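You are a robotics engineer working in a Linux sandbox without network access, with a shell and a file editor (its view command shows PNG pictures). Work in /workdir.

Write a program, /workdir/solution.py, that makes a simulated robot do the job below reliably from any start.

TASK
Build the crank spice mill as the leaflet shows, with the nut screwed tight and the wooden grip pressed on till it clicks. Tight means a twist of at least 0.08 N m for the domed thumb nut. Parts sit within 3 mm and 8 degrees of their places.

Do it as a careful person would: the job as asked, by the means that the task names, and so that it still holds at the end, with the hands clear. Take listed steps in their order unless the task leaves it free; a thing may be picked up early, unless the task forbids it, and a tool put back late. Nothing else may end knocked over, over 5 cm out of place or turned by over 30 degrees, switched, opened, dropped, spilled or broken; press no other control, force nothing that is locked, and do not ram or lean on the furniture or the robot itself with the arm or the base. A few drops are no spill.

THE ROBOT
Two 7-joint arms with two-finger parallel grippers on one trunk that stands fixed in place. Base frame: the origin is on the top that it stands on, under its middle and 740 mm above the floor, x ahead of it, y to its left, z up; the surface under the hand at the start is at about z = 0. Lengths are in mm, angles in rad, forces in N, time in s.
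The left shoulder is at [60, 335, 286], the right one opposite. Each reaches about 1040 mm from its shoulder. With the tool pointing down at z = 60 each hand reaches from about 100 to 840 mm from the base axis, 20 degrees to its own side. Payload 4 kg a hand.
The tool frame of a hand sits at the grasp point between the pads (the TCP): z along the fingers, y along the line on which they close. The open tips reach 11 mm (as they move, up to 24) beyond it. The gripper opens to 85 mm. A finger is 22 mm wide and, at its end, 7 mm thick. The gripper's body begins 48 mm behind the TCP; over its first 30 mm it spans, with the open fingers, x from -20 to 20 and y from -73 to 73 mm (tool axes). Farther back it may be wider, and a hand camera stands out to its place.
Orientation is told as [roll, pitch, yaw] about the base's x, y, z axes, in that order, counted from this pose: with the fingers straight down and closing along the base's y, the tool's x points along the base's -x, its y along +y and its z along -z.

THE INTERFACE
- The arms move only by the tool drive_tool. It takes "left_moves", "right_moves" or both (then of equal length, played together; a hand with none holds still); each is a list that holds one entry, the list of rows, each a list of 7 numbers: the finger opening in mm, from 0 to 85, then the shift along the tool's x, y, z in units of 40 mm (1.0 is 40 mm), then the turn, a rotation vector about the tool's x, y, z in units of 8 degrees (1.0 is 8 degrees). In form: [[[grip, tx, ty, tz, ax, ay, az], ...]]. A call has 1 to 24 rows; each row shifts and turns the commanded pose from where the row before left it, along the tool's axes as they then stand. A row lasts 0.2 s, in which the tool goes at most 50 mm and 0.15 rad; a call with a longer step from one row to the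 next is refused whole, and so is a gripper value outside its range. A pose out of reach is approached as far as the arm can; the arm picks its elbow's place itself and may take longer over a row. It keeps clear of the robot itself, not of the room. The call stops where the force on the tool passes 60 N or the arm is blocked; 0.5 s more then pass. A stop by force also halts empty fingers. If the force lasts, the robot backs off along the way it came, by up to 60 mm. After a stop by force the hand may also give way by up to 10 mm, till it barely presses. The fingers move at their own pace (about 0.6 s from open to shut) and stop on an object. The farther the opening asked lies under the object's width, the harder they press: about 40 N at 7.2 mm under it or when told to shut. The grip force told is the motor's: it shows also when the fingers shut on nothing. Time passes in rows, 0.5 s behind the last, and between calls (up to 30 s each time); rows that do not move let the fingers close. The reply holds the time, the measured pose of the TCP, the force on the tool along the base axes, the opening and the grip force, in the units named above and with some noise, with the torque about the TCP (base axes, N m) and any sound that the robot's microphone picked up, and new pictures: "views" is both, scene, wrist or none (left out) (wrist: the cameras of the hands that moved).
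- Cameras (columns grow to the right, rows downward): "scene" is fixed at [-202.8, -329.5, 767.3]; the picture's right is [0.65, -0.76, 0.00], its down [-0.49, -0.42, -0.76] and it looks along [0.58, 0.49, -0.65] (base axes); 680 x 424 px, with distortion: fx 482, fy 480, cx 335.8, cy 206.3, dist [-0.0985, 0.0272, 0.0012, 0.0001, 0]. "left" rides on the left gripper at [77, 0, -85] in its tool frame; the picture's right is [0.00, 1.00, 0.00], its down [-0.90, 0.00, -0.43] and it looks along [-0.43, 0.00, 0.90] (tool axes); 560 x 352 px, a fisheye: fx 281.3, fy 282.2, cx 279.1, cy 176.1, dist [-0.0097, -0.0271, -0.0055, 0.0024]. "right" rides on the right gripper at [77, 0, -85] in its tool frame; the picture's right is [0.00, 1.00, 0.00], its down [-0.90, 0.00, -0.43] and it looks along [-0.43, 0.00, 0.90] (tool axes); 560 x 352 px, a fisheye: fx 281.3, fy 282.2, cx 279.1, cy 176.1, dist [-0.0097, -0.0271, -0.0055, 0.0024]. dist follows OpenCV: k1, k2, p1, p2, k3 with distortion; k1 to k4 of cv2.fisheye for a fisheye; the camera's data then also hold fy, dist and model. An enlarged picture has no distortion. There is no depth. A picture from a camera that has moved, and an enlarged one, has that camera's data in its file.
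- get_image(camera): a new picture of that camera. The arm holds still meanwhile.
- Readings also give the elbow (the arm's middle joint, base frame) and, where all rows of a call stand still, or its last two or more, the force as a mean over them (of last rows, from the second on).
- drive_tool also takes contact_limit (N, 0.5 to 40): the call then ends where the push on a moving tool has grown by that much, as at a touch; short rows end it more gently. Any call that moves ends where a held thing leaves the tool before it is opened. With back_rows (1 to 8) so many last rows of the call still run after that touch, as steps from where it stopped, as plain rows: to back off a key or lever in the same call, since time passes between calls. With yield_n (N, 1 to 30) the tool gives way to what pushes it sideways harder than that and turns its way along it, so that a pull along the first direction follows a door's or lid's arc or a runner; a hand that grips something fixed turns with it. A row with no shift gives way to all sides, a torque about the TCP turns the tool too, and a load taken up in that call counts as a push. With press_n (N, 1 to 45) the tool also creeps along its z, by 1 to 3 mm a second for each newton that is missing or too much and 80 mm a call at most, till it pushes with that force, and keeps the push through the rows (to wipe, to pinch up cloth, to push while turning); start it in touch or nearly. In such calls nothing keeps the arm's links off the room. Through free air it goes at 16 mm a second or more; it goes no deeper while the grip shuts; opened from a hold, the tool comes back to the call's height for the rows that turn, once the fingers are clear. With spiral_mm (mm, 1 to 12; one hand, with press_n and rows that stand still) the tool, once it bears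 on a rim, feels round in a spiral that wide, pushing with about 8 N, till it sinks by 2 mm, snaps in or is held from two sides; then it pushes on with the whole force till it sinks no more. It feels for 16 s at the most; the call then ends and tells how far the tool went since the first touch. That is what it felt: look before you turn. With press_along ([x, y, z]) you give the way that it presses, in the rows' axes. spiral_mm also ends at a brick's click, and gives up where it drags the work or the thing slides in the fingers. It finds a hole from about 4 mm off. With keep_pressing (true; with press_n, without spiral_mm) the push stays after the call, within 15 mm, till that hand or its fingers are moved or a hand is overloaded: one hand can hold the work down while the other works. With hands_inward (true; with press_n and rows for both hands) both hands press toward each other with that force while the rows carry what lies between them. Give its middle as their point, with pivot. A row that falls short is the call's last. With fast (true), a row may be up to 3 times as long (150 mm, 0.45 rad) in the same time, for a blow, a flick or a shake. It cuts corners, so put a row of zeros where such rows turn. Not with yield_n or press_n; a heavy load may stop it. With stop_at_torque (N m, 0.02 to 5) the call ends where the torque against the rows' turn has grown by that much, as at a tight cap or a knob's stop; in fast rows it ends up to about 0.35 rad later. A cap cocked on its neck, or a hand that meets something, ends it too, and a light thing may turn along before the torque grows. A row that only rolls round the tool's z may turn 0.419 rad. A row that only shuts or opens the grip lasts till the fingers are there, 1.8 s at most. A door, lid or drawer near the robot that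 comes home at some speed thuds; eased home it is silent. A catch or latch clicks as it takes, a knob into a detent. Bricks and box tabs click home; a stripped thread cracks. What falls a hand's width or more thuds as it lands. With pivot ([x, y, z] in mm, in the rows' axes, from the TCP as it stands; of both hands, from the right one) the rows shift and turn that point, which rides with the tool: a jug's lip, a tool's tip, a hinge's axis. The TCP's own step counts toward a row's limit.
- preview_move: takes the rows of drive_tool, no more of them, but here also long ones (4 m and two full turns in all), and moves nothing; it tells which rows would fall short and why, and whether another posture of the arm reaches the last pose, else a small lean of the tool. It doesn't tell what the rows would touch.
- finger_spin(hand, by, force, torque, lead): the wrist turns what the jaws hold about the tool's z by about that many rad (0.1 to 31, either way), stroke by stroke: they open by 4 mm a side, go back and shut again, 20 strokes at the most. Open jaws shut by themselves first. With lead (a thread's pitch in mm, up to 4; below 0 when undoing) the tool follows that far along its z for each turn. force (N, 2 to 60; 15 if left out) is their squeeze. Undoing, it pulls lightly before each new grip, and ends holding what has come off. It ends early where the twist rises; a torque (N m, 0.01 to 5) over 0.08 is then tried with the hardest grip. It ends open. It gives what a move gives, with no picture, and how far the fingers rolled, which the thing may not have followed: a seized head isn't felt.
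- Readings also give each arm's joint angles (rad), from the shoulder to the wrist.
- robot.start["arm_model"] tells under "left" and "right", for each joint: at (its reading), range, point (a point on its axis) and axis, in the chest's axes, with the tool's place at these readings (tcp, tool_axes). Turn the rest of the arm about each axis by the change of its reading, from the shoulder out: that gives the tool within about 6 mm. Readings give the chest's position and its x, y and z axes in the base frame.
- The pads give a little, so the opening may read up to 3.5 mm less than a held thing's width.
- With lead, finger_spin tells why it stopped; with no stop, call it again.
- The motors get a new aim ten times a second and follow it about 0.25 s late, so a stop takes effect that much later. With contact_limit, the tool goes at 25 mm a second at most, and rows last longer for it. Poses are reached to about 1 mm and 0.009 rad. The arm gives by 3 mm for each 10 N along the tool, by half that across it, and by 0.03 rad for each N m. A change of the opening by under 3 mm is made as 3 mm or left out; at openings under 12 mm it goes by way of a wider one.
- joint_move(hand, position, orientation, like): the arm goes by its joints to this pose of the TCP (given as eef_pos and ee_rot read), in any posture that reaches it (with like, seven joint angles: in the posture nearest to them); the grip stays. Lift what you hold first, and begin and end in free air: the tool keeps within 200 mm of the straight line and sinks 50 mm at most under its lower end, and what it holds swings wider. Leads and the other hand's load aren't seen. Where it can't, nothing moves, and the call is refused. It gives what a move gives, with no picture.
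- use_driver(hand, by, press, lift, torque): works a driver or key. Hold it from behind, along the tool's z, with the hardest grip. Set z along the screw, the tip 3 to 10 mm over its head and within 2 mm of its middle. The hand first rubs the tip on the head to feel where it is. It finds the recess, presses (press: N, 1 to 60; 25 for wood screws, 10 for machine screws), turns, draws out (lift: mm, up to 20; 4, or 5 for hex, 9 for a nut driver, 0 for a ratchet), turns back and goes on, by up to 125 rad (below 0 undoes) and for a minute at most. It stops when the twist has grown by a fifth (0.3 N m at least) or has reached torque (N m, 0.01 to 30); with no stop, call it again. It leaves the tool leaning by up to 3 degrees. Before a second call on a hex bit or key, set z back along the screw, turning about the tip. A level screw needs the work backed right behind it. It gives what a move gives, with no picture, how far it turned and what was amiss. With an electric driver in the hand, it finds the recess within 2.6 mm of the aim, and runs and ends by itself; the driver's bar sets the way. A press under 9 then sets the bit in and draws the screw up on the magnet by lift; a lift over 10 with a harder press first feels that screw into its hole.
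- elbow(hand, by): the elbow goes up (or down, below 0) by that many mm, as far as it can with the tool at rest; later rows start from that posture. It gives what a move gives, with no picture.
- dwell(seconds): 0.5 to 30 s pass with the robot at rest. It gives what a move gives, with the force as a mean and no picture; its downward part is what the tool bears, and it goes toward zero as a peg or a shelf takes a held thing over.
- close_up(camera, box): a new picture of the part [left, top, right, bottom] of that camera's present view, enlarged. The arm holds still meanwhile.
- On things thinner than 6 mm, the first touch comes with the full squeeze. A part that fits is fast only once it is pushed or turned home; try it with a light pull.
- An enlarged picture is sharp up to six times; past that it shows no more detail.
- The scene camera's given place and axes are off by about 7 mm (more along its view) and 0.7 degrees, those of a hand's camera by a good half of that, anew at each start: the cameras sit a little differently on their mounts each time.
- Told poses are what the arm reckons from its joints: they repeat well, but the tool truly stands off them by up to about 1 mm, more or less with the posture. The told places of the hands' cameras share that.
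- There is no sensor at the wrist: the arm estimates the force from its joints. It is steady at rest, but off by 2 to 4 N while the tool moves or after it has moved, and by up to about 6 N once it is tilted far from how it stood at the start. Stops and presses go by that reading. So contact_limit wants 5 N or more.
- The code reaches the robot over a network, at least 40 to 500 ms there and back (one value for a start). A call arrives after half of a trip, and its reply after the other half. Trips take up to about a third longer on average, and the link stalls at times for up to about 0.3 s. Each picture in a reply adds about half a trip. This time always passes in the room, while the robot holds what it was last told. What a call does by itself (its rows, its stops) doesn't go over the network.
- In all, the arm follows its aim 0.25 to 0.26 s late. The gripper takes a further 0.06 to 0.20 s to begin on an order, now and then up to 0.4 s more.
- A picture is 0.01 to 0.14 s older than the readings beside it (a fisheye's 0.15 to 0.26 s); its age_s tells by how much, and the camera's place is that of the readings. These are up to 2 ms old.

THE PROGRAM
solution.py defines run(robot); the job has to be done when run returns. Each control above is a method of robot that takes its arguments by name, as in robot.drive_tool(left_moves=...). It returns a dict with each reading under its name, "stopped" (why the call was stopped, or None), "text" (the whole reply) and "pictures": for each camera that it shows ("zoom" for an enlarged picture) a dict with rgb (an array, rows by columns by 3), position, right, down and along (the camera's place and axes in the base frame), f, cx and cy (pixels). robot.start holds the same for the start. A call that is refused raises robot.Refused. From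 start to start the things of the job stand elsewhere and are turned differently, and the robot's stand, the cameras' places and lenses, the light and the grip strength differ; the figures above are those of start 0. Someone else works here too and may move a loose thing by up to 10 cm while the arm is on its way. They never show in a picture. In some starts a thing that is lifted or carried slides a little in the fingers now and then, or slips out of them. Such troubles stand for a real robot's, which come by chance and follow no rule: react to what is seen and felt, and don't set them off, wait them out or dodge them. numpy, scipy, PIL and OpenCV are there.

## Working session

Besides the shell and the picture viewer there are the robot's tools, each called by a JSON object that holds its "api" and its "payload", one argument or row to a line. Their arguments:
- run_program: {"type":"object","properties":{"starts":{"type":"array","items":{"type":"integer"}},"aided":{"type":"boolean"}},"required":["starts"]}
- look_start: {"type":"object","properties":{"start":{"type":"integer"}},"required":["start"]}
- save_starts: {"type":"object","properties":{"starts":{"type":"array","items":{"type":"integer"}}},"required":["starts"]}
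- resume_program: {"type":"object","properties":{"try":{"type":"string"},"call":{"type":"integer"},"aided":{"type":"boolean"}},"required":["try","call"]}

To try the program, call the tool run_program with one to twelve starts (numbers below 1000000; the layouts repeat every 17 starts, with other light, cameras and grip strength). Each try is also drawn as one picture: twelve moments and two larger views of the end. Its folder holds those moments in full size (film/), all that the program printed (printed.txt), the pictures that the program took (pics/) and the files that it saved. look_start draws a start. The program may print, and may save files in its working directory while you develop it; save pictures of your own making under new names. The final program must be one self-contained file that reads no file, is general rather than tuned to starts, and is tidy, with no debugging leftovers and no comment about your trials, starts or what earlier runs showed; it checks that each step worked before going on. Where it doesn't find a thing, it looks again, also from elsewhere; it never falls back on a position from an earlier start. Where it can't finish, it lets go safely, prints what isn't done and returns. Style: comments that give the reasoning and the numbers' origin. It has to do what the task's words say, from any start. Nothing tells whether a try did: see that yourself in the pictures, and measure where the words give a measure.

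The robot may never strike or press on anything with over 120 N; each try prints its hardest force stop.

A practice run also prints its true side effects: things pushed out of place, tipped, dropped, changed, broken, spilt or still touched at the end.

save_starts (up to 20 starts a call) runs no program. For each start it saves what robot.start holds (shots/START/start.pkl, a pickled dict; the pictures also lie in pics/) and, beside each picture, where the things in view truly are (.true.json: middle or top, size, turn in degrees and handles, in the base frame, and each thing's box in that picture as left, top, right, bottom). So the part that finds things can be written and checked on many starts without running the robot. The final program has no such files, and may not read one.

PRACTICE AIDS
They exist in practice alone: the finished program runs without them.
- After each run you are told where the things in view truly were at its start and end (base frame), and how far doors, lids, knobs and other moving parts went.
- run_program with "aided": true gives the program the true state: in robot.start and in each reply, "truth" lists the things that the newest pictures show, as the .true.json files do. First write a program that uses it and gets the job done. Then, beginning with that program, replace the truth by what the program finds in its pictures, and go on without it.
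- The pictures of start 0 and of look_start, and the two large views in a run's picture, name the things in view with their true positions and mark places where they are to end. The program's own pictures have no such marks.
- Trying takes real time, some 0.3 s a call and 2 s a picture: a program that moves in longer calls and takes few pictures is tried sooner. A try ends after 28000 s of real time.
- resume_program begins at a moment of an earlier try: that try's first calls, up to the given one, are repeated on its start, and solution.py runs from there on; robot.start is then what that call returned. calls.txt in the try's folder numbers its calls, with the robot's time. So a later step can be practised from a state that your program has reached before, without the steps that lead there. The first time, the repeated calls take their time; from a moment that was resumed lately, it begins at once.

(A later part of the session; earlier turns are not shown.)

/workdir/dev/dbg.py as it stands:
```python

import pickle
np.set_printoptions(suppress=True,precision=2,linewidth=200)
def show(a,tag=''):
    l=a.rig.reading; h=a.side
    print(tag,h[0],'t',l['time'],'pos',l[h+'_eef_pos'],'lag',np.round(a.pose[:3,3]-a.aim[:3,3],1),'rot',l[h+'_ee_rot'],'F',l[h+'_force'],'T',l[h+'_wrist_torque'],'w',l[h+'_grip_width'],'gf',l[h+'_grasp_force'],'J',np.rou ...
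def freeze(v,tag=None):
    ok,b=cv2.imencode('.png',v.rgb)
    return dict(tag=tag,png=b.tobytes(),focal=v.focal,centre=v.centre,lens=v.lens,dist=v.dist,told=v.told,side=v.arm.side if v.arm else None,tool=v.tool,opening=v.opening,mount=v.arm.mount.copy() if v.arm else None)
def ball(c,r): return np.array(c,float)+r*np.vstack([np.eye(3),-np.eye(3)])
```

View /tmp/a.png

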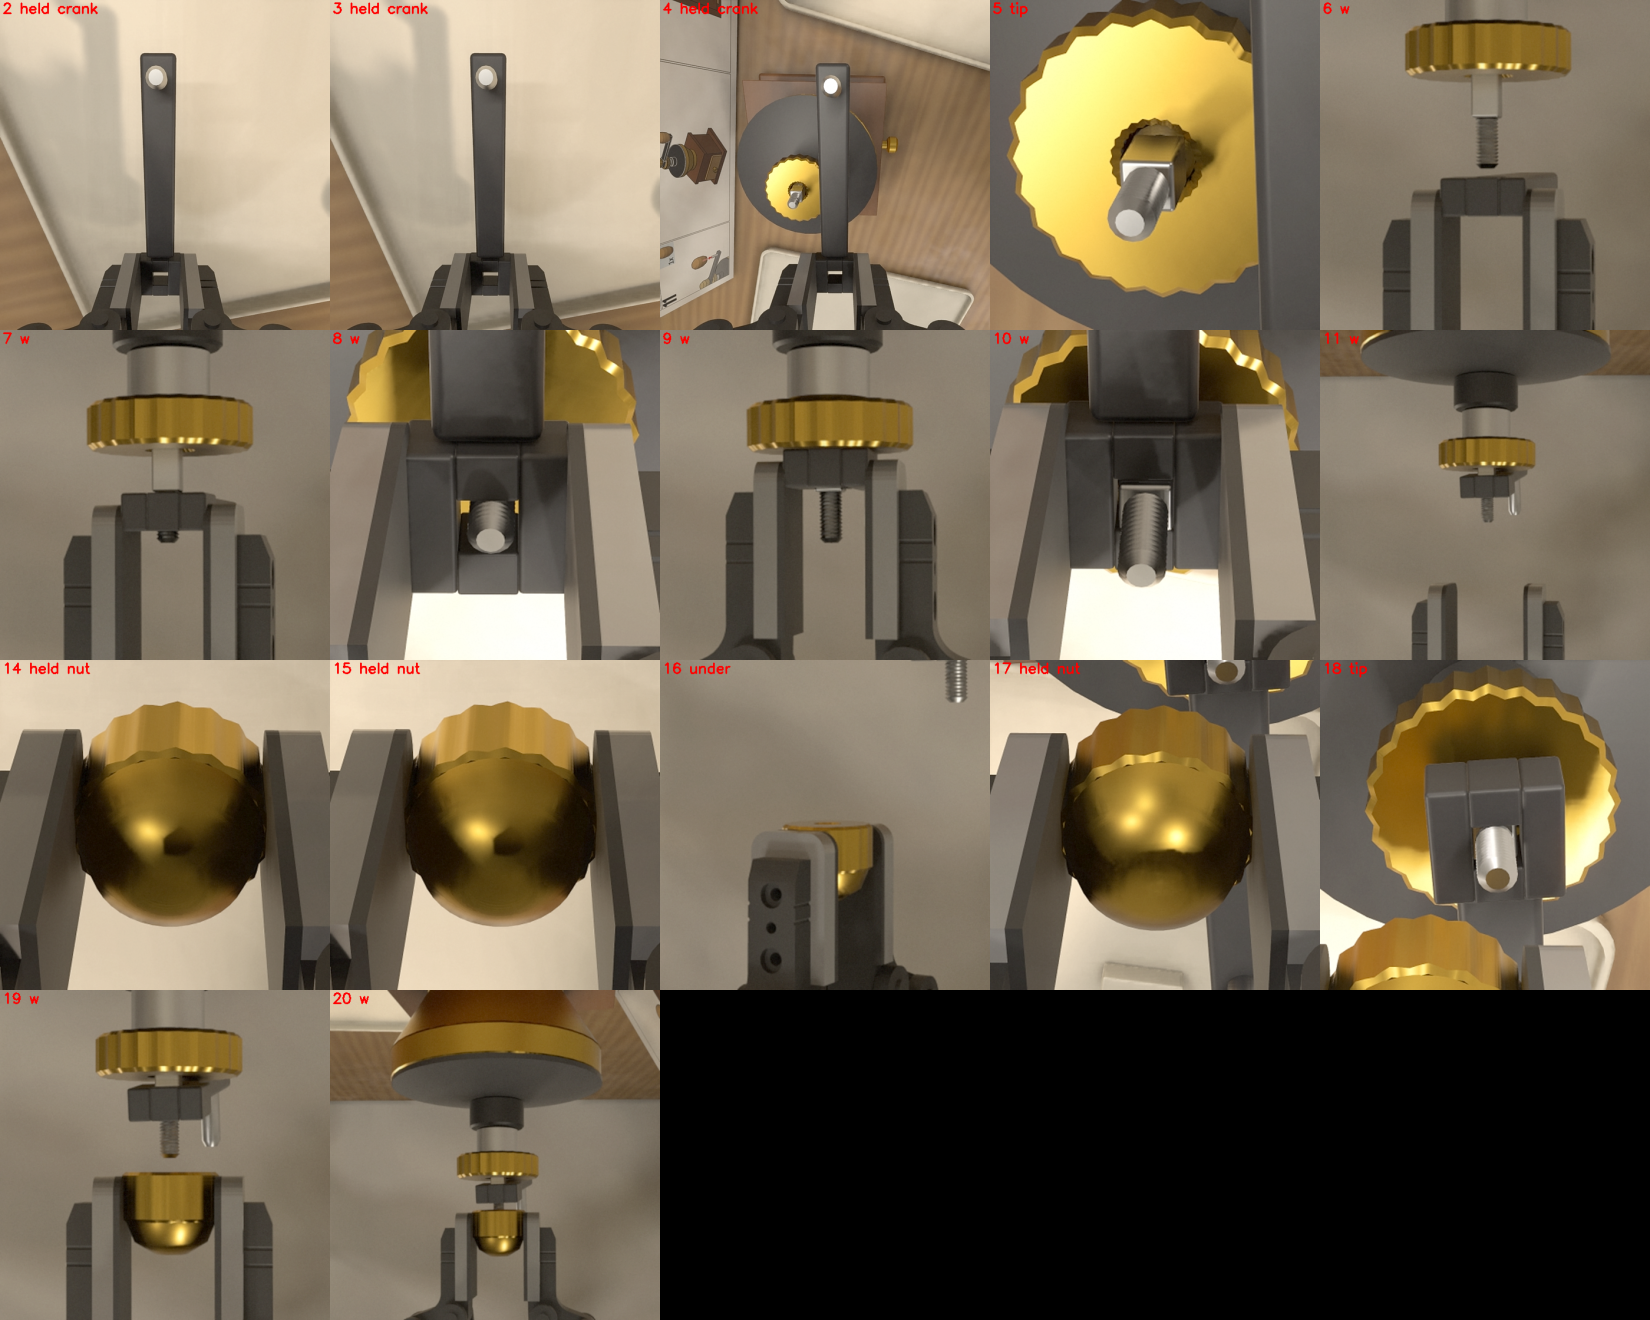

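```bash
cd /workdir; ls; ls dev; wc -l dev/*.py; cat dev/mk.sh dev/pr.sh; ls runs; tail -20 runs/014_start0/calls.txt
```

```text
dev
pics
runs
shots
solution.py
start0
ba.py
base0.py
dbg.py
exp.py
mk.sh
models0.py
mont.py
off.py
p1_frames.py
p2_view.py
p3_shape.py
p4_fit.py
p5_arm.py
p6_parts.py
pr.sh
sheet.py
x0.py
   64 dev/ba.py
   55 dev/base0.py
   10 dev/dbg.py
   23 dev/exp.py
   12 dev/models0.py
   13 dev/mont.py
   47 dev/off.py
   99 dev/p1_frames.py
   75 dev/p2_view.py
  181 dev/p3_shape.py
  122 dev/p4_fit.py
  190 dev/p5_arm.py
   63 dev/p6_parts.py
   10 dev/sheet.py
   49 dev/x0.py
 1013 total
cd /workdir; cat dev/p[0-9]*_*.py dev/dbg.py dev/x0.py dev/exp.py > solution.py; python3 -c "import ast;ast.parse(open('solution.py').read())"
# print the newest (or given) run's output, shortened
d=${1:-$(ls -d /workdir/runs/* | tail -1)}; echo $d; sed -e 's/ J \[[^]]*\]//' -e 's/ stop None//' $d/printed.txt | cut -c1-${2:-230}
002_start0
003_start0
004_start0
005_start0
006_start1
007_start0
008_start0
009_start0
010_start0
011_start0
012_start0
013_start0
014_start0
435 599.1 s drive_tool
436 600.2 s drive_tool
437 601.3 s drive_tool
438 602.4 s drive_tool
439 603.7 s drive_tool
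440 604.8 s drive_tool
441 605.0 s close_up
442 605.4 s close_up
443 607.6 s drive_tool
444 610.1 s joint_move
445 610.3 s close_up
446 614.7 s joint_move
447 616.0 s drive_tool
448 616.2 s close_up
449 616.6 s close_up
450 617.9 s drive_tool
451 618.1 s close_up
452 620.3 s drive_tool
453 622.2 s drive_tool
454 622.4 s close_up
```

```bash
cd /workdir/dev; cat p1_frames.py p2_view.py p3_shape.py p4_fit.py
```

```text
import cv2
import numpy as np
from scipy.optimize import least_squares
from scipy.spatial.transform import Rotation

# ======================================================================================
# Frames. A pose is a 4 x 4 matrix; lengths are in mm and angles in rad.
# ======================================================================================

UP = np.array([0.0, 0.0, 1.0])
FINGERS_DOWN = np.diag([-1.0, 1.0, -1.0])  # the tool's axes at roll = pitch = yaw = 0


class Trouble(Exception):
    """A step didn't work out. The text says what was seen or felt."""


def pose(rotation=None, place=(0, 0, 0)):
    matrix = np.eye(4)
    if rotation is not None:
        matrix[:3, :3] = rotation
    matrix[:3, 3] = place
    return matrix


def inverse(frame):
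    return pose(frame[:3, :3].T, -frame[:3, :3].T @ frame[:3, 3])


def carry(frame, points):
    """Points given in a frame, told in that frame's parent."""
    return np.asarray(points, float) @ frame[:3, :3].T + frame[:3, 3]


def shifted(frame, by):
    return pose(frame[:3, :3], frame[:3, 3] + by)


def turn(vector):
    return Rotation.from_rotvec(np.array(vector, float)).as_matrix()


def turn_vector(rotation):
    return Rotation.from_matrix(rotation).as_rotvec()


def about_z(angle):
    return turn([0, 0, angle])


def unit(vectors):
    vectors = np.asarray(vectors, float)
    return vectors / (np.linalg.norm(vectors, axis=-1, keepdims=True) + 1e-12)


def wrap(angle, period=2 * np.pi):
    return (angle + period / 2) % period - period / 2


def heading(vector):
    return np.arctan2(vector[1], vector[0])


def level(angle):
    """The level unit vector with that heading."""
    return np.array([np.cos(angle), np.sin(angle), 0.0])


def angle_between(a, b):
    return np.arctan2(np.linalg.norm(np.cross(a, b)), np.dot(a, b))


def angle_about(axis, a, b):
    """The signed angle from direction a to direction b, both square to the axis."""
    return np.arctan2(np.cross(a, b) @ axis, np.dot(a, b))


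def turn_onto(a, b):
    """The shortest turn that takes direction a to direction b."""
    return turn(unit(np.cross(a, b)) * angle_between(a, b))


def downward(yaw, lean=0.0):
    """Tool axes with the fingers down, then leant about the line on which they close.
    A lean below 0 swings the fingertips ahead, away from the camera's side."""
    return about_z(yaw) @ turn([0, lean, 0]) @ FINGERS_DOWN


def blend(a, b, share):
    between = turn_vector(a[:3, :3].T @ b[:3, :3])
    return pose(a[:3, :3] @ turn(share * between), a[:3, 3] + share * (b[:3, 3] - a[:3, 3]))


def gap(a, b):
    """How far two poses are apart, as (mm, rad)."""
    return (np.linalg.norm(a[:3, 3] - b[:3, 3]),
            np.linalg.norm(turn_vector(a[:3, :3].T @ b[:3, :3])))


# ======================================================================================
# Pictures
# ======================================================================================

def told_camera(picture):
    axes = np.stack([picture["right"], picture["down"], picture["along"]], axis=1)
    return pose(Rotation.from_matrix(axes).as_matrix(), picture["position"])


class View:
    """A picture with its lens and its place. A hand camera's place is reckoned from the
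    tool's pose and the arm's mount, so that a later calibration improves old views too."""

    def __init__(self, picture, arm=None):
        self.rgb = np.ascontiguousarray(picture["rgb"])
        self.focal = np.array([picture["f"], picture.get("fy", picture["f"])], float)
        self.centre = np.array([picture["cx"], picture["cy"]], float)
        self.lens = picture.get("model")
        self.dist = picture.get("dist")
        self.size = np.array(self.rgb.shape[1::-1])
        self.told = told_camera(picture)
        self.arm = arm
        self.tool = arm.pose if arm else None
        self.opening = arm.width if arm else None

    @property
    def camera(self):
        return self.tool @ self.arm.mount if self.arm else self.told

    def project(self, points):
        """Pixels of points of the base frame."""
        return self.pixels(carry(inverse(self.camera), points))

    def pixels(self, points):
        """Pixels of points of the camera's frame, by OpenCV's lens models."""
        across, depth = points[..., :2], points[..., 2:]
        if self.lens == "fisheye":
            radius = np.linalg.norm(across, axis=-1, keepdims=True) + 1e-9
            angle = np.minimum(np.arctan2(radius, depth), 1.5)
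            flat = across / radius * angle * np.polyval([*self.dist[::-1], 1], angle ** 2)
        else:
            flat = across / np.maximum(depth, 1e-3)
            if self.lens:
                k1, k2, p1, p2, k3 = self.dist
                x, y = flat[..., :1], flat[..., 1:]
                r2 = x * x + y * y
                skew = np.concatenate([2 * p1 * x * y + p2 * (r2 + 2 * x * x),
                                       2 * p2 * x * y + p1 * (r2 + 2 * y * y)], axis=-1)
                flat = flat * np.polyval([k3, k2, k1, 1], r2) + skew
        return flat * self.focal + self.centre

    def rays(self, pixels):
        """Unit rays in the camera's frame, for a fisheye or an enlarged picture."""
        flat = (np.asarray(pixels, float) - self.centre) / self.focal
        if self.lens != "fisheye":
            return unit(np.concatenate([flat, np.ones_like(flat[..., :1])], axis=-1))
        radius = angle = np.linalg.norm(flat, axis=-1, keepdims=True) + 1e-9
        for _ in range(10):
            angle = radius / np.polyval([*self.dist[::-1], 1], angle ** 2)
        return np.concatenate([flat / radius * np.sin(angle), np.cos(angle)], axis=-1)

    def shows(self, pixels, margin=2):
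        inside = np.all((pixels >= margin) & (pixels <= self.size - 1 - margin), axis=-1)
        if self.lens == "fisheye":  # its corners are black beyond about 1 rad off the axis
            inside &= np.linalg.norm((pixels - self.centre) / self.focal, axis=-1) < 0.97
        return inside


def sample(image, pixels):
    """An image's values at an array of pixel places with two leading axes."""
    pixels = pixels.astype(np.float32)
    return cv2.remap(image, pixels[..., 0], pixels[..., 1], cv2.INTER_LINEAR,
                     borderMode=cv2.BORDER_REPLICATE)


# ======================================================================================
# Shapes: solids that tell which of their edges a camera can see
# ======================================================================================

SKIN = 0.25  # solids count as this much thinner, so that they don't hide their own edges


def line_edge(a, b, spacing):
    """Rows of (point, direction) along a straight edge, short of its corners."""
    a, b = np.array(a, float), np.array(b, float)
    count = max(2, int(np.linalg.norm(b - a) / spacing))
    points = a + np.outer((np.arange(count) + 0.5) / count, b - a)
    return np.hstack([points, np.tile(unit(b - a), (count, 1))])


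def ring_edge(radius, height, count):
    angle = np.arange(count) * 2 * np.pi / count
    cos, sin, zero = np.cos(angle), np.sin(angle), np.zeros(count)
    return np.stack([radius * cos, radius * sin, zero + height, -sin, cos, zero], axis=1)


class Box:
    """A block, given by its extent along x, y and z."""

    def __init__(self, x, y, z):
        self.low, self.high = np.sort(np.array([x, y, z], float), axis=1).T

    def holds(self, points, skin=SKIN):
        return np.all((points > self.low + skin) & (points < self.high - skin), axis=-1)

    def distance(self, points):
        outside = np.maximum(self.low - points, points - self.high)
        return np.linalg.norm(np.maximum(outside, 0), axis=-1) + np.minimum(outside.max(-1), 0)

    def crossed(self, points, eye):
        """Whether the block lies between each point and the eye."""
        ends = (np.array([self.low, self.high])[:, None] - points) / (eye - points + 1e-9)
        enter, leave = ends.min(axis=0).max(axis=-1), ends.max(axis=0).min(axis=-1)
        return (enter < leave) & (leave > 0) & (enter < 1)

    def edges(self, _eye, spacing):
        found = []
        for axis in range(3):
            for picks in ((0, 0), (0, 1), (1, 0), (1, 1)):
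                a = np.where(np.insert(picks, axis, 0), self.high, self.low)
                b = np.where(np.insert(picks, axis, 1), self.high, self.low)
                found.append(line_edge(a, b, spacing))
        return np.vstack(found)

    def surface(self, spacing):
        ticks = [np.linspace(a, b, int(np.ceil((b - a) / spacing)) + 1)
                 for a, b in zip(self.low, self.high)]
        points = np.stack(np.meshgrid(*ticks), axis=-1).reshape(-1, 3)
        return points[~self.holds(points)]


class Lathe:
    """A turned solid: its section as (radius, height) corners, counter-clockwise."""

    GRID = 10  # cells to the mm in the table of what is inside

    def __init__(self, section):
        self.section = np.array(section, float)
        self.origin = np.array([-1.0, self.section[:, 1].min() - 1])
        cells = np.round((self.section - self.origin) * self.GRID).astype(np.int32)
        cells[self.section[:, 0] == 0, 0] = 0
        filled = cv2.fillPoly(np.zeros(cells.max(axis=0)[::-1] + self.GRID, np.uint8), [cells], 1)
        self.depth = (cv2.distanceTransform(filled, cv2.DIST_L2, 3)
                      - cv2.distanceTransform(1 - filled, cv2.DIST_L2, 3)) / self.GRID

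    def holds(self, points, skin=SKIN):
        column = (np.hypot(points[..., 0], points[..., 1]) - self.origin[0]) * self.GRID
        row = (points[..., 2] - self.origin[1]) * self.GRID
        return self.depth[np.clip(row, 0, self.depth.shape[0] - 1).astype(int),
                          np.clip(column, 0, self.depth.shape[1] - 1).astype(int)] > skin

    def edges(self, eye, spacing):
        """Sharp corners, and the outline where the surface turns away from the eye."""
        sides = np.roll(self.section, -1, axis=0) - self.section
        normals = unit(sides[:, ::-1] * [1, -1])
        found = []
        for k, (radius, height) in enumerate(self.section):
            if radius > 0:
                ring = ring_edge(radius, height, int(np.clip(2 * np.pi * radius / spacing, 16, 96)))
                if normals[k - 1] @ normals[k] > np.cos(0.55):  # too blunt to show by itself
                    sight = np.stack([ring[:, :2] @ eye[:2] / radius - radius,
                                      eye[2] - ring[:, 2]], axis=1)
                    ring = ring[(sight @ normals[k - 1]) * (sight @ normals[k]) < 0]
                found.append(ring)
            outward, upward = normals[k]
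            if outward > 0.05 and np.linalg.norm(sides[k]) > 1.5:
                cosine = (radius - upward * (eye[2] - height) / outward) / np.hypot(*eye[:2] + 1e-9)
                for sign in (-1, 1) if abs(cosine) < 0.97 else ():
                    ray = level(heading(eye) + sign * np.arccos(cosine))
                    far = self.section[k] + sides[k]
                    found.append(line_edge(radius * ray + height * UP, far[0] * ray + far[1] * UP,
                                           spacing))
        return np.vstack(found)

    def surface(self, spacing):
        rings = []
        for a, b in zip(self.section, np.roll(self.section, -1, axis=0)):
            for radius, height in np.linspace(a, b, int(np.linalg.norm(b - a) / spacing) + 2)[:-1]:
                rings.append(ring_edge(radius, height, int(2 * np.pi * radius / spacing) + 4))
        return np.vstack(rings)[:, :3]


class Placed:
    """A solid that is shifted or turned within its shape."""

    def __init__(self, solid, place, rotation=None):
        self.solid, self.frame = solid, pose(rotation, place)

    def holds(self, points, skin=SKIN):
        return self.solid.holds(carry(inverse(self.frame), points), skin)

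    def edges(self, eye, spacing):
        found = self.solid.edges(carry(inverse(self.frame), eye), spacing)
        return np.hstack([carry(self.frame, found[:, :3]), found[:, 3:] @ self.frame[:3, :3].T])

    def surface(self, spacing):
        return carry(self.frame, self.solid.surface(spacing))


class Shape:
    """Solids less hollows. `grain` is how far the real edges stray from these (mm)."""

    def __init__(self, solids, hollows=(), spacing=2.0, grain=0.15):
        self.solids, self.hollows = list(solids), list(hollows)
        self.spacing, self.grain = spacing, grain
        cloud = np.vstack([piece.surface(5.0) for piece in self.solids + self.hollows])
        self.cloud = cloud[self.holds(cloud, -SKIN) & ~self.holds(cloud)]
        self.low, self.high = self.cloud.min(axis=0), self.cloud.max(axis=0)
        self.middle = (self.low + self.high) / 2
        self.reach = np.linalg.norm(self.cloud - self.middle, axis=1).max()

    def holds(self, points, skin=SKIN):
        inside = np.any([piece.holds(points, skin) for piece in self.solids], axis=0)
        for piece in self.hollows:
            inside &= ~piece.holds(points, -skin)
        return inside

    def hides(self, points, eye):
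        """Whether the shape lies between each point and the eye (all in the shape's frame)."""
        sight = unit(eye - points)
        nearest = np.einsum("ij,ij->i", self.middle - points, sight)
        aside = np.linalg.norm(points + nearest[:, None] * sight - self.middle, axis=1)
        near = (aside < self.reach) & (nearest > -self.reach)
        steps = np.maximum(nearest[near] - self.reach, 0.5)[:, None] + np.linspace(
            0, 2 * self.reach, int(min(self.reach * 2.5, 90)))
        hidden = np.zeros(len(points), bool)
        hidden[near] = self.holds(points[near, None] + steps[..., None] * sight[near, None]).any(1)
        return hidden

    def edges(self, eye):
        """Rows of (point, direction) on the edges that show from the eye."""
        found = np.vstack([piece.edges(eye, self.spacing) for piece in self.solids + self.hollows])
        found = found[self.holds(found[:, :3], -SKIN)]
        return found[~self.hides(found[:, :3], eye)]


def tip_reach(opening):
    """How far the fingertips stand beyond the TCP: they swing on links 57 mm long, from
    11 mm when open to 24 mm when nearly shut."""
    return np.sqrt(57.0 ** 2 - (opening / 2 - 6.5) ** 2) - 33.3


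def gripper(opening):
    """The gripper as blocks in the tool's frame, measured in pictures from the other hand.
    First come the wrist, the block behind it and the camera, which its own camera can't see."""
    tip, half = tip_reach(opening), opening / 2
    blocks = [Box((-44, 44), (-44, 44), (-340, -98)), Box((-70, -35), (-19, 19), (-130, -83)),
              Box((35, 98), (-22, 22), (-130, -82)), Box((-20, 20), (-43, 43), (-100, -48))]
    links = np.linspace((half, half + 32, tip - 42), (0, 63 + 0.1 * opening, -70 - 0.3 * opening), 5)
    for side in (-1, 1):
        blocks += [Box((-11, 11), (side * half, side * (half + 7)), (tip - 38, tip)),
                   Box((-8, 8), (side * half, side * (half + 14)), (tip - 45, tip - 6))]
        for lower, upper in zip(links, links[1:]):
            blocks.append(Box((-16, 16), (side * upper[0], side * max(lower[1], upper[1])),
                              (lower[2], upper[2])))
    return blocks
# ======================================================================================
# Fitting a shape to the edges in pictures
# ======================================================================================

SLIDE, SWIVEL, LIFT, TILT = (0, 1), (5,), (2,), (3, 4)  # the six freedoms, by their index
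VIEW_SLACK = 0.35  # mm by which single views may disagree, as the told poses are a little off


def tones(view):
    """The picture on a scale on which edges are about as strong in shade as in light."""
    if not hasattr(view, "tones"):
        view.tones = np.log(view.rgb.astype(np.float32) + 25)
    return view.tones


def visible_edges(shape, frame, view, others=()):
    """Points and directions (base frame) of the shape's edges that the view shows."""
    eye = view.camera[:3, 3]
    edges = shape.edges(carry(inverse(frame), eye))
    points, directions = carry(frame, edges[:, :3]), edges[:, 3:] @ frame[:3, :3].T
    keep = view.shows(view.project(points), 4)
    keep &= np.linalg.norm(np.cross(directions, unit(points - eye)), axis=1) > 0.2
    if view.arm:
        local = carry(inverse(view.tool), points)
        for block in gripper(view.opening)[3:]:
            keep &= ~block.crossed(local, view.arm.mount[:3, 3])
    for other, place in others:
        into = inverse(place)
        keep &= ~other.hides(carry(into, points), carry(into, eye))
    return points[keep], directions[keep]


class Edges:
    """The steps in brightness or colour that a view shows across a set of model edges."""

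    def __init__(self, view, points, directions, span):
        self.view, self.points = view, points
        pixels = view.project(points)
        along = unit(view.project(points + 0.2 * directions) - pixels)
        across = along[:, ::-1] * [1, -1]
        # How many pixels an edge moves across itself for a mm along each base axis.
        self.rate = np.stack([np.sum((view.project(points + axis) - pixels) * across, axis=1)
                              for axis in np.eye(3) * 0.1], axis=1) / 0.1
        self.scale = np.linalg.norm(self.rate, axis=1) + 1e-6
        self.rate /= self.scale[:, None]
        reach = int(np.clip(span * np.median(self.scale), 4, 70)) + 3
        steps = np.arange(-reach, reach + 1)
        lines = pixels[:, None] + steps[None, :, None] * across[:, None]
        profile = sum(sample(tones(view), lines + side * along[:, None]) for side in (-2, 0, 2)) / 3
        slope = cv2.sepFilter2D(profile, -1, np.array([-1, -2, 0, 2, 1]) / 8, np.ones(1))
        strength = np.sqrt(np.mean(slope ** 2, axis=2)) * view.shows(lines)
        before, middle, after = strength[:, 1:-3], strength[:, 2:-2], strength[:, 3:-1]
        peak = (middle > before) & (middle >= after)
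        fine = 0.5 * (before - after) / np.minimum(before - 2 * middle + after, -1e-9)
        self.offsets = (steps[2:-2] + np.where(peak, fine, 0)) / self.scale[:, None]
        # Grain and wood figure stay near 0.005 a pixel; real edges reach 0.03 and more.
        self.weights = peak * middle ** 2 / (middle ** 2 + 0.016 ** 2)

    def match(self, moved, width):
        """For edges moved across by so many mm: the gap to the likeliest step, and its weight."""
        width = np.maximum(width, 0.7 / self.scale)[:, None]
        gaps = self.offsets - moved[:, None]
        likely = self.weights * np.exp(-0.5 * (gaps / width) ** 2)
        best = np.arange(len(gaps)), likely.argmax(axis=1)
        return gaps[best], likely[best]


class Fit:
    """A shape's fitted pose, with the share of its edges that each view bears out."""

    def __init__(self, frame, shares, counts):
        self.frame, self.shares = frame, np.array(shares)
        self.count = int(np.sum(counts))
        self.share = float(np.average(shares, weights=np.add(counts, 1e-6))) if shares else 0.0


def fit(shape, frame, views, free, doubt=2.0, others=(), axes=None, sway=None):
    """Move a shape from a pose that is some `doubt` mm off until its edges meet those in the
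    views. `free` lists the freedoms, along and about `axes` (the base's if left out); `sway`
    tells how far each may be expected to go (mm or rad)."""
    axes = np.eye(3) if axes is None else axes
    free = list(free)
    sway = np.array([20, 20, 20, 0.5, 0.5, 1.0] if sway is None else sway, float)[free]
    stiffness = np.concatenate([1 / sway, np.full(3 * len(views), 1 / VIEW_SLACK)]) ** 2
    gone, slack = np.zeros(len(free)), np.zeros(3 * len(views))
    widths = [max(doubt * 0.55 ** k, shape.grain) for k in range(9)
              if doubt * 0.55 ** (k - 1) > shape.grain] + [shape.grain]
    shares, counts = [], []
    for width in widths:
        pivot = carry(frame, shape.middle)
        sets = []
        for k, view in enumerate(views):
            points, directions = visible_edges(shape, frame, view, others)
            if len(points) < 6:
                continue
            edges = Edges(view, points, directions, 3.5 * width + 1)
            effect = np.zeros((len(points), len(stiffness)))
            effect[:, :len(free)] = np.hstack([edges.rate @ axes,
                                               np.cross(points - pivot, edges.rate) @ axes])[:, free]
            effect[:, len(free) + 3 * k:len(free) + 3 * k + 3] = edges.rate * (len(views) > 1)
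            sets.append((edges, effect))
        change = np.concatenate([np.zeros(len(free)), slack])
        so_far = np.concatenate([gone, np.zeros(len(slack))])
        for _ in range(6):
            normal, pull = np.diag(stiffness), -stiffness * (so_far + change)
            shares, counts = [], []
            for edges, effect in sets:
                gaps, weights = edges.match(effect @ change, width)
                shares.append(np.mean(weights))
                counts.append(len(weights))
                # Neighbouring points share their errors: about four count as one.
                weights = weights / (4 * np.maximum(width, 0.7 / edges.scale) ** 2)
                normal = normal + effect.T @ (effect * weights[:, None])
                pull = pull + effect.T @ (gaps * weights)
            change = change + np.linalg.solve(normal, pull)
        step = np.zeros(6)
        step[free], slack = change[:len(free)], change[len(free):]
        gone = gone + step[free]
        frame = pose(turn(axes @ step[3:]), pivot + axes @ step[:3]) @ shifted(frame, -pivot)
    return Fit(frame, shares, counts)
```

```bash
cd /workdir/dev; cat p5_arm.py p6_parts.py
```

```text
# ======================================================================================
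# Arms
# ======================================================================================

ROW_MM, ROW_RAD = 40.0, np.radians(8)  # the units of a row of drive_tool
MOST_ROWS = 24
UPPER_ARM, FOREARM, HAND = 421.0, 314.0, 310.0  # between the joints' points in arm_model
NOMINAL_MOUNT = pose(np.array([[0, -0.9024, -0.431], [1, 0, 0], [0, -0.431, 0.9024]]),
                     [77, 0, -85])


class Rig:
    """The robot with its latest readings."""

    def __init__(self, robot):
        self.robot = robot
        self.reading = robot.start
        self.left, self.right = Arm(self, "left"), Arm(self, "right")
        self.arms = (self.left, self.right)

    def call(self, control, **arguments):
        try:
            self.reading = getattr(self.robot, control)(**arguments)
        except self.robot.Refused as refusal:
            raise Trouble(f"{control} was refused: {refusal}") from refusal
        return self.reading


class Arm:
    """One arm, its gripper and its camera."""

    def __init__(self, rig, side):
        self.rig, self.side = rig, side
        model = rig.robot.start["arm_model"][side]
        self.shoulder = np.add(rig.reading["chest position"], [*model["point"][0][:2], 0])
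        # The left arm's turning joints count the other way round.
        self.mirror = np.where(np.arange(7) % 2, 1.0, np.sign(model["axis"][0][2]))
        self.mount = NOMINAL_MOUNT.copy()  # the camera in the tool's frame
        self.aim = self.pose  # rows count from the commanded pose, so it is kept track of
        self.opening = min(85.0, self.width)

    def read(self, name):
        return np.array(self.rig.reading[f"{self.side}_{name}"], float)

    @property
    def pose(self):
        axes = Rotation.from_euler("xyz", self.read("ee_rot")).as_matrix() @ FINGERS_DOWN
        return pose(axes, self.read("eef_pos"))

    @property
    def width(self):
        return float(self.read("grip_width"))

    # ---------------------------------------------------------------- reach

    def posture(self, tool):
        """The joint angles for a tool pose with the elbow straight up, as the right arm
        counts them, and the distance from shoulder to wrist. The last angle, the roll, is 0
        with the camera on the side away from the shoulder."""
        fingers = tool[:3, 2]
        span = tool[:3, 3] - HAND * fingers - self.shoulder
        stretch = np.linalg.norm(span)
        at_wrist, at_shoulder = (
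            np.arccos(np.clip((stretch ** 2 + a ** 2 - b ** 2) / (2 * stretch * a), -1, 1))
            for a, b in ((FOREARM, UPPER_ARM), (UPPER_ARM, FOREARM)))
        sideways = level(heading(span) + np.pi / 2)
        forearm = turn(sideways * at_wrist) @ unit(span)
        hinge = unit(np.cross(forearm, fingers))
        hinge = hinge if hinge @ sideways >= 0 else -hinge
        return np.array([heading(span), angle_between(UP, span) - at_shoulder, 0.0,
                         at_wrist + at_shoulder, angle_about(-forearm, sideways, hinge),
                         angle_about(hinge, forearm, fingers),
                         angle_about(-fingers, -hinge, tool[:3, 1])]), stretch

    def strain(self, tool):
        """0 well inside the joints' ranges, 1 or more at their ends. The elbow's range gives
        stretches of 244 to 735 mm; the wrist bends by 2.04 and rolls by 3.05 rad."""
        joints, stretch = self.posture(tool)
        return max(0.0, (310 - stretch) / 55, (stretch - 670) / 57, (abs(joints[5]) - 1.6) / 0.4,
                   (abs(joints[6]) - 2.2) / 0.75)

    # ---------------------------------------------------------------- moves

    def rows_to(self, goals, step, turn_step):
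        """Rows, and the pose after each, that lead through the goals in straight lines."""
        rows, here = [], self.aim
        for goal in goals:
            distance, angle = gap(here, goal)
            count = int(max(1, np.ceil(distance / step), np.ceil(angle / turn_step)))
            start = here
            for k in range(1, count + 1):
                there = blend(start, goal, k / count)
                change = inverse(here) @ there
                numbers = [self.opening, *change[:3, 3] / ROW_MM,
                           *turn_vector(change[:3, :3]) / ROW_RAD]
                rows.append(([float(number) for number in numbers], there))
                here = there
        return rows

    def drive(self, *goals, step=35.0, turn_step=0.13, rest=0, **options):
        """Go through the goals; `rest` rows more let the arm come to a stand. Returns why
        the move was stopped, or None."""
        rows = self.rows_to(list(goals) + [goals[-1]] * rest, step, turn_step)
        for first in range(0, len(rows), MOST_ROWS):
            part = rows[first:first + MOST_ROWS]
            moves = {f"{self.side}_moves": [[row for row, _ in part]]}
            stopped = self.rig.call("drive_tool", **moves, **options)["stopped"]
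            self.aim = part[-1][1]
            if stopped:
                self.aim = self.pose
                return stopped
        return None

    def go(self, *goals, **options):
        """A move through free air, which has to arrive."""
        self.arrived(goals[-1], self.drive(*goals, **options))

    def arrived(self, goal, stopped):
        distance, angle = gap(self.pose, goal)
        if stopped or distance > 5 or angle > 0.04:
            self.aim = self.pose
            raise Trouble(f"the {self.side} hand fell {distance:.0f} mm and {angle:.2f} rad "
                          f"short ({stopped or 'out of reach'})")

    def settle(self, goal, within=0.25, tries=5):
        """The joints stick by up to 1 mm; the readings show that, so aim off against it."""
        for _ in range(tries):
            distance, angle = gap(self.pose, goal)
            if distance < within and angle < 0.006:
                return
            here = self.pose
            axes = blend(pose(), pose(goal[:3, :3] @ here[:3, :3].T), 0.7)[:3, :3]
            self.drive(pose(axes @ self.aim[:3, :3],
                            self.aim[:3, 3] + 0.7 * (goal[:3, 3] - here[:3, 3])), rest=1)

    def swing(self, goal):
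        """Go by the joints and arrive with the elbow straight up. Long moves by rows would let
        the elbow wander sideways, toward the walls."""
        like = self.posture(goal)[0] * self.mirror
        angles = Rotation.from_matrix(goal[:3, :3] @ FINGERS_DOWN).as_euler("xyz")
        stopped = self.rig.call("joint_move", hand=self.side, position=goal[:3, 3].tolist(),
                                orientation=angles.tolist(), like=like.tolist())["stopped"]
        self.aim = goal
        self.arrived(goal, stopped)

    def travel(self, goal, height=0.0):
        """Up to that height (or the higher end's), across, and down to the goal."""
        height = max(height, self.aim[2, 3], goal[2, 3])
        start = shifted(self.aim, UP * (height - self.aim[2, 3]))
        above = shifted(goal, UP * (height - goal[2, 3]))
        change = self.posture(above)[0] * self.mirror - self.read("joint angles")
        if np.abs(change).max() < 0.5:
            self.go(start, above, goal, rest=2)
            return
        if gap(self.aim, start)[0] > 1:
            self.go(start)
        self.swing(above)
        if gap(above, goal)[0] > 1:
            self.go(goal, rest=2)

    def jaws(self, opening):
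        self.opening = float(np.clip(opening, 0, 85))
        self.drive(self.aim)

    # ---------------------------------------------------------------- looks

    def snap(self):
        return View(self.rig.robot.get_image(camera=self.side)["pictures"][self.side], self)

    def zoom(self, points):
        """An enlarged picture of the patch that holds these points; None if out of sight."""
        whole = View(self.rig.robot.start["pictures"][self.side], self)
        pixels = whole.project(points)
        low, high = pixels.min(axis=0), pixels.max(axis=0)
        half = max(np.max(high - low) / 2, 32)  # a smaller patch would show no more detail
        low = np.maximum((low + high) / 2 - half, 0), np.minimum((low + high) / 2 + half, whole.size)
        box = np.round(np.concatenate(low)).astype(int)
        if min(box[2:] - box[:2]) < 24:
            return None
        return View(self.rig.robot.close_up(camera=self.side, box=box.tolist())["pictures"]["zoom"],
                    self)

    def looking_at(self, point, distance, yaw, slant, lean=0.0):
        """The tool pose from which the camera sees a point from that far, along a line that
        is `slant` off the vertical."""
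        axes = downward(yaw, lean)
        sight = np.sin(slant) * level(yaw) - np.cos(slant) * UP
        return pose(axes, point - distance * sight - axes @ self.mount[:3, 3])




# ======================================================================================
# The things on the bench. All sizes were measured in enlarged pictures. A thing's frame
# stands in the middle of its foot, with z up.
# ======================================================================================

def square(half, low, high):
    return Box((-half, half), (-half, half), (low, high))


def rod(radius, low, high, chamfer=0.0):
    top = [(radius, high - chamfer), (radius - chamfer, high)] if chamfer else [(radius, high)]
    return Lathe([(0, low), (radius, low), *top, (0, high)])


def washer(radius, height):
    """A part that slides on the 8 mm shaft: a 9 mm hole and chamfers of 1 mm."""
    return Lathe([(4.5, 1), (5.5, 0), (radius - 1, 0), (radius, 1), (radius, height - 1),
                  (radius - 1, height), (5.5, height), (4.5, height - 1)])


def tray(width, rim):
    return Shape([Box((-width / 2, width / 2), (-150, 150), (0, rim))],
                 [Box((5 - width / 2, width / 2 - 5), (-145, 145), (TRAY_FLOOR, rim))],
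                 spacing=8.0, grain=1.0)


TRAY_FLOOR = 4.0
KNOB = Lathe([(0, 7.6), (3.7, 7.6), (3.7, 16), (6, 16), (7.8, 18), (7.8, 24), (6, 26), (0, 26)])
SHAPES = {
    # The drawer's opening is on the body's -y side.
    "body": Shape([square(62, 0, 12), square(50, 12, 76), square(54, 76, 86)],
                  [rod(20.4, 76, 86), Box((-40, 40), (-50, 40), (12, 47.4)), square(40, 47.4, 76)],
                  spacing=3.0),
    # The drawer's frame stands at the back face of its front plate; it slides in along y.
    "drawer": Shape([Box((-39, 39), (0, 86), (0, 31.4)), Box((-43.8, 43.8), (-7.6, 0), (0, 38.8)),
                     Placed(KNOB, [0, 0, 20], turn([np.pi / 2, 0, 0]))],
                    [Box((-35.2, 35.2), (0, 82), (4, 31.4))], spacing=3.0, grain=0.3),
    "ring burr": Shape([Lathe([(15, 0), (19.8, 0), (19.8, 18), (26, 18), (26, 29.2), (25.2, 30),
                               (15.8, 30), (15, 29.2)])]),
    "spindle": Shape([rod(3, 0, 10), Lathe([(0, 10), (13.3, 10), (13.3, 18), (5.5, 39), (0, 39)]),
                      rod(4, 39, 125.5, 1), square(2.95, 125.5, 135.8), rod(2.5, 135.8, 146.6, 1)]),
    "hopper": Shape([Lathe([(27, 0), (29.8, 0), (29.8, 11.5), (46, 39.5), (46, 49.2), (45.2, 50),
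                            (43.7, 50), (43.7, 40), (27, 12)])], spacing=3.0),
    "cover": Shape([Lathe([(4.5, 0), (42, 0), (42, 6), (46, 6), (46, 8), (12, 14.2), (12, 25.2),
                           (11.2, 26), (5.3, 26), (4.5, 25.2)])], spacing=3.0),
    "collar": Shape([washer(9, 12)], spacing=1.0),
    "setting ring": Shape([washer(17.6, 10)], spacing=1.5, grain=0.25),
    # The crank's frame stands under its eye, with x toward the pin.
    "crank": Shape([square(8.9, 0, 8), Box((8.9, 85.8), (-5.8, 5.8), (0.3, 5.7)),
                    Placed(Lathe([(0, 5.7), (3, 5.7), (3, 22), (1.9, 24), (0, 24)]), [78, 0, 0])],
                   [square(3.4, 0, 8)], spacing=1.5, grain=0.2),
    "nut": Shape([Lathe([(0, 0), (11.6, 0), (11.6, 11.5), (11.1, 12.5), (9, 17.3), (5, 20), (0, 20)])],
                 spacing=1.0, grain=0.25),
    "grip": Shape([Lathe([(0, 0), (8.8, 0), (13, 8.4), (14, 19.4), (13.1, 26.4), (8, 32), (0, 33)])],
                  spacing=1.5, grain=0.25),
    "burr tray": tray(230, 16),
    "crank tray": tray(200, 13),
    # The leaflet's frame stands under the middle of its lower edge; it leans back along y.
    "leaflet": Shape([Placed(Box((-210, 210), (0, 3), (0, 297)), [0, 0, 0], turn([-0.47, 0, 0]))],
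                     spacing=10.0, grain=1.5),
}
```

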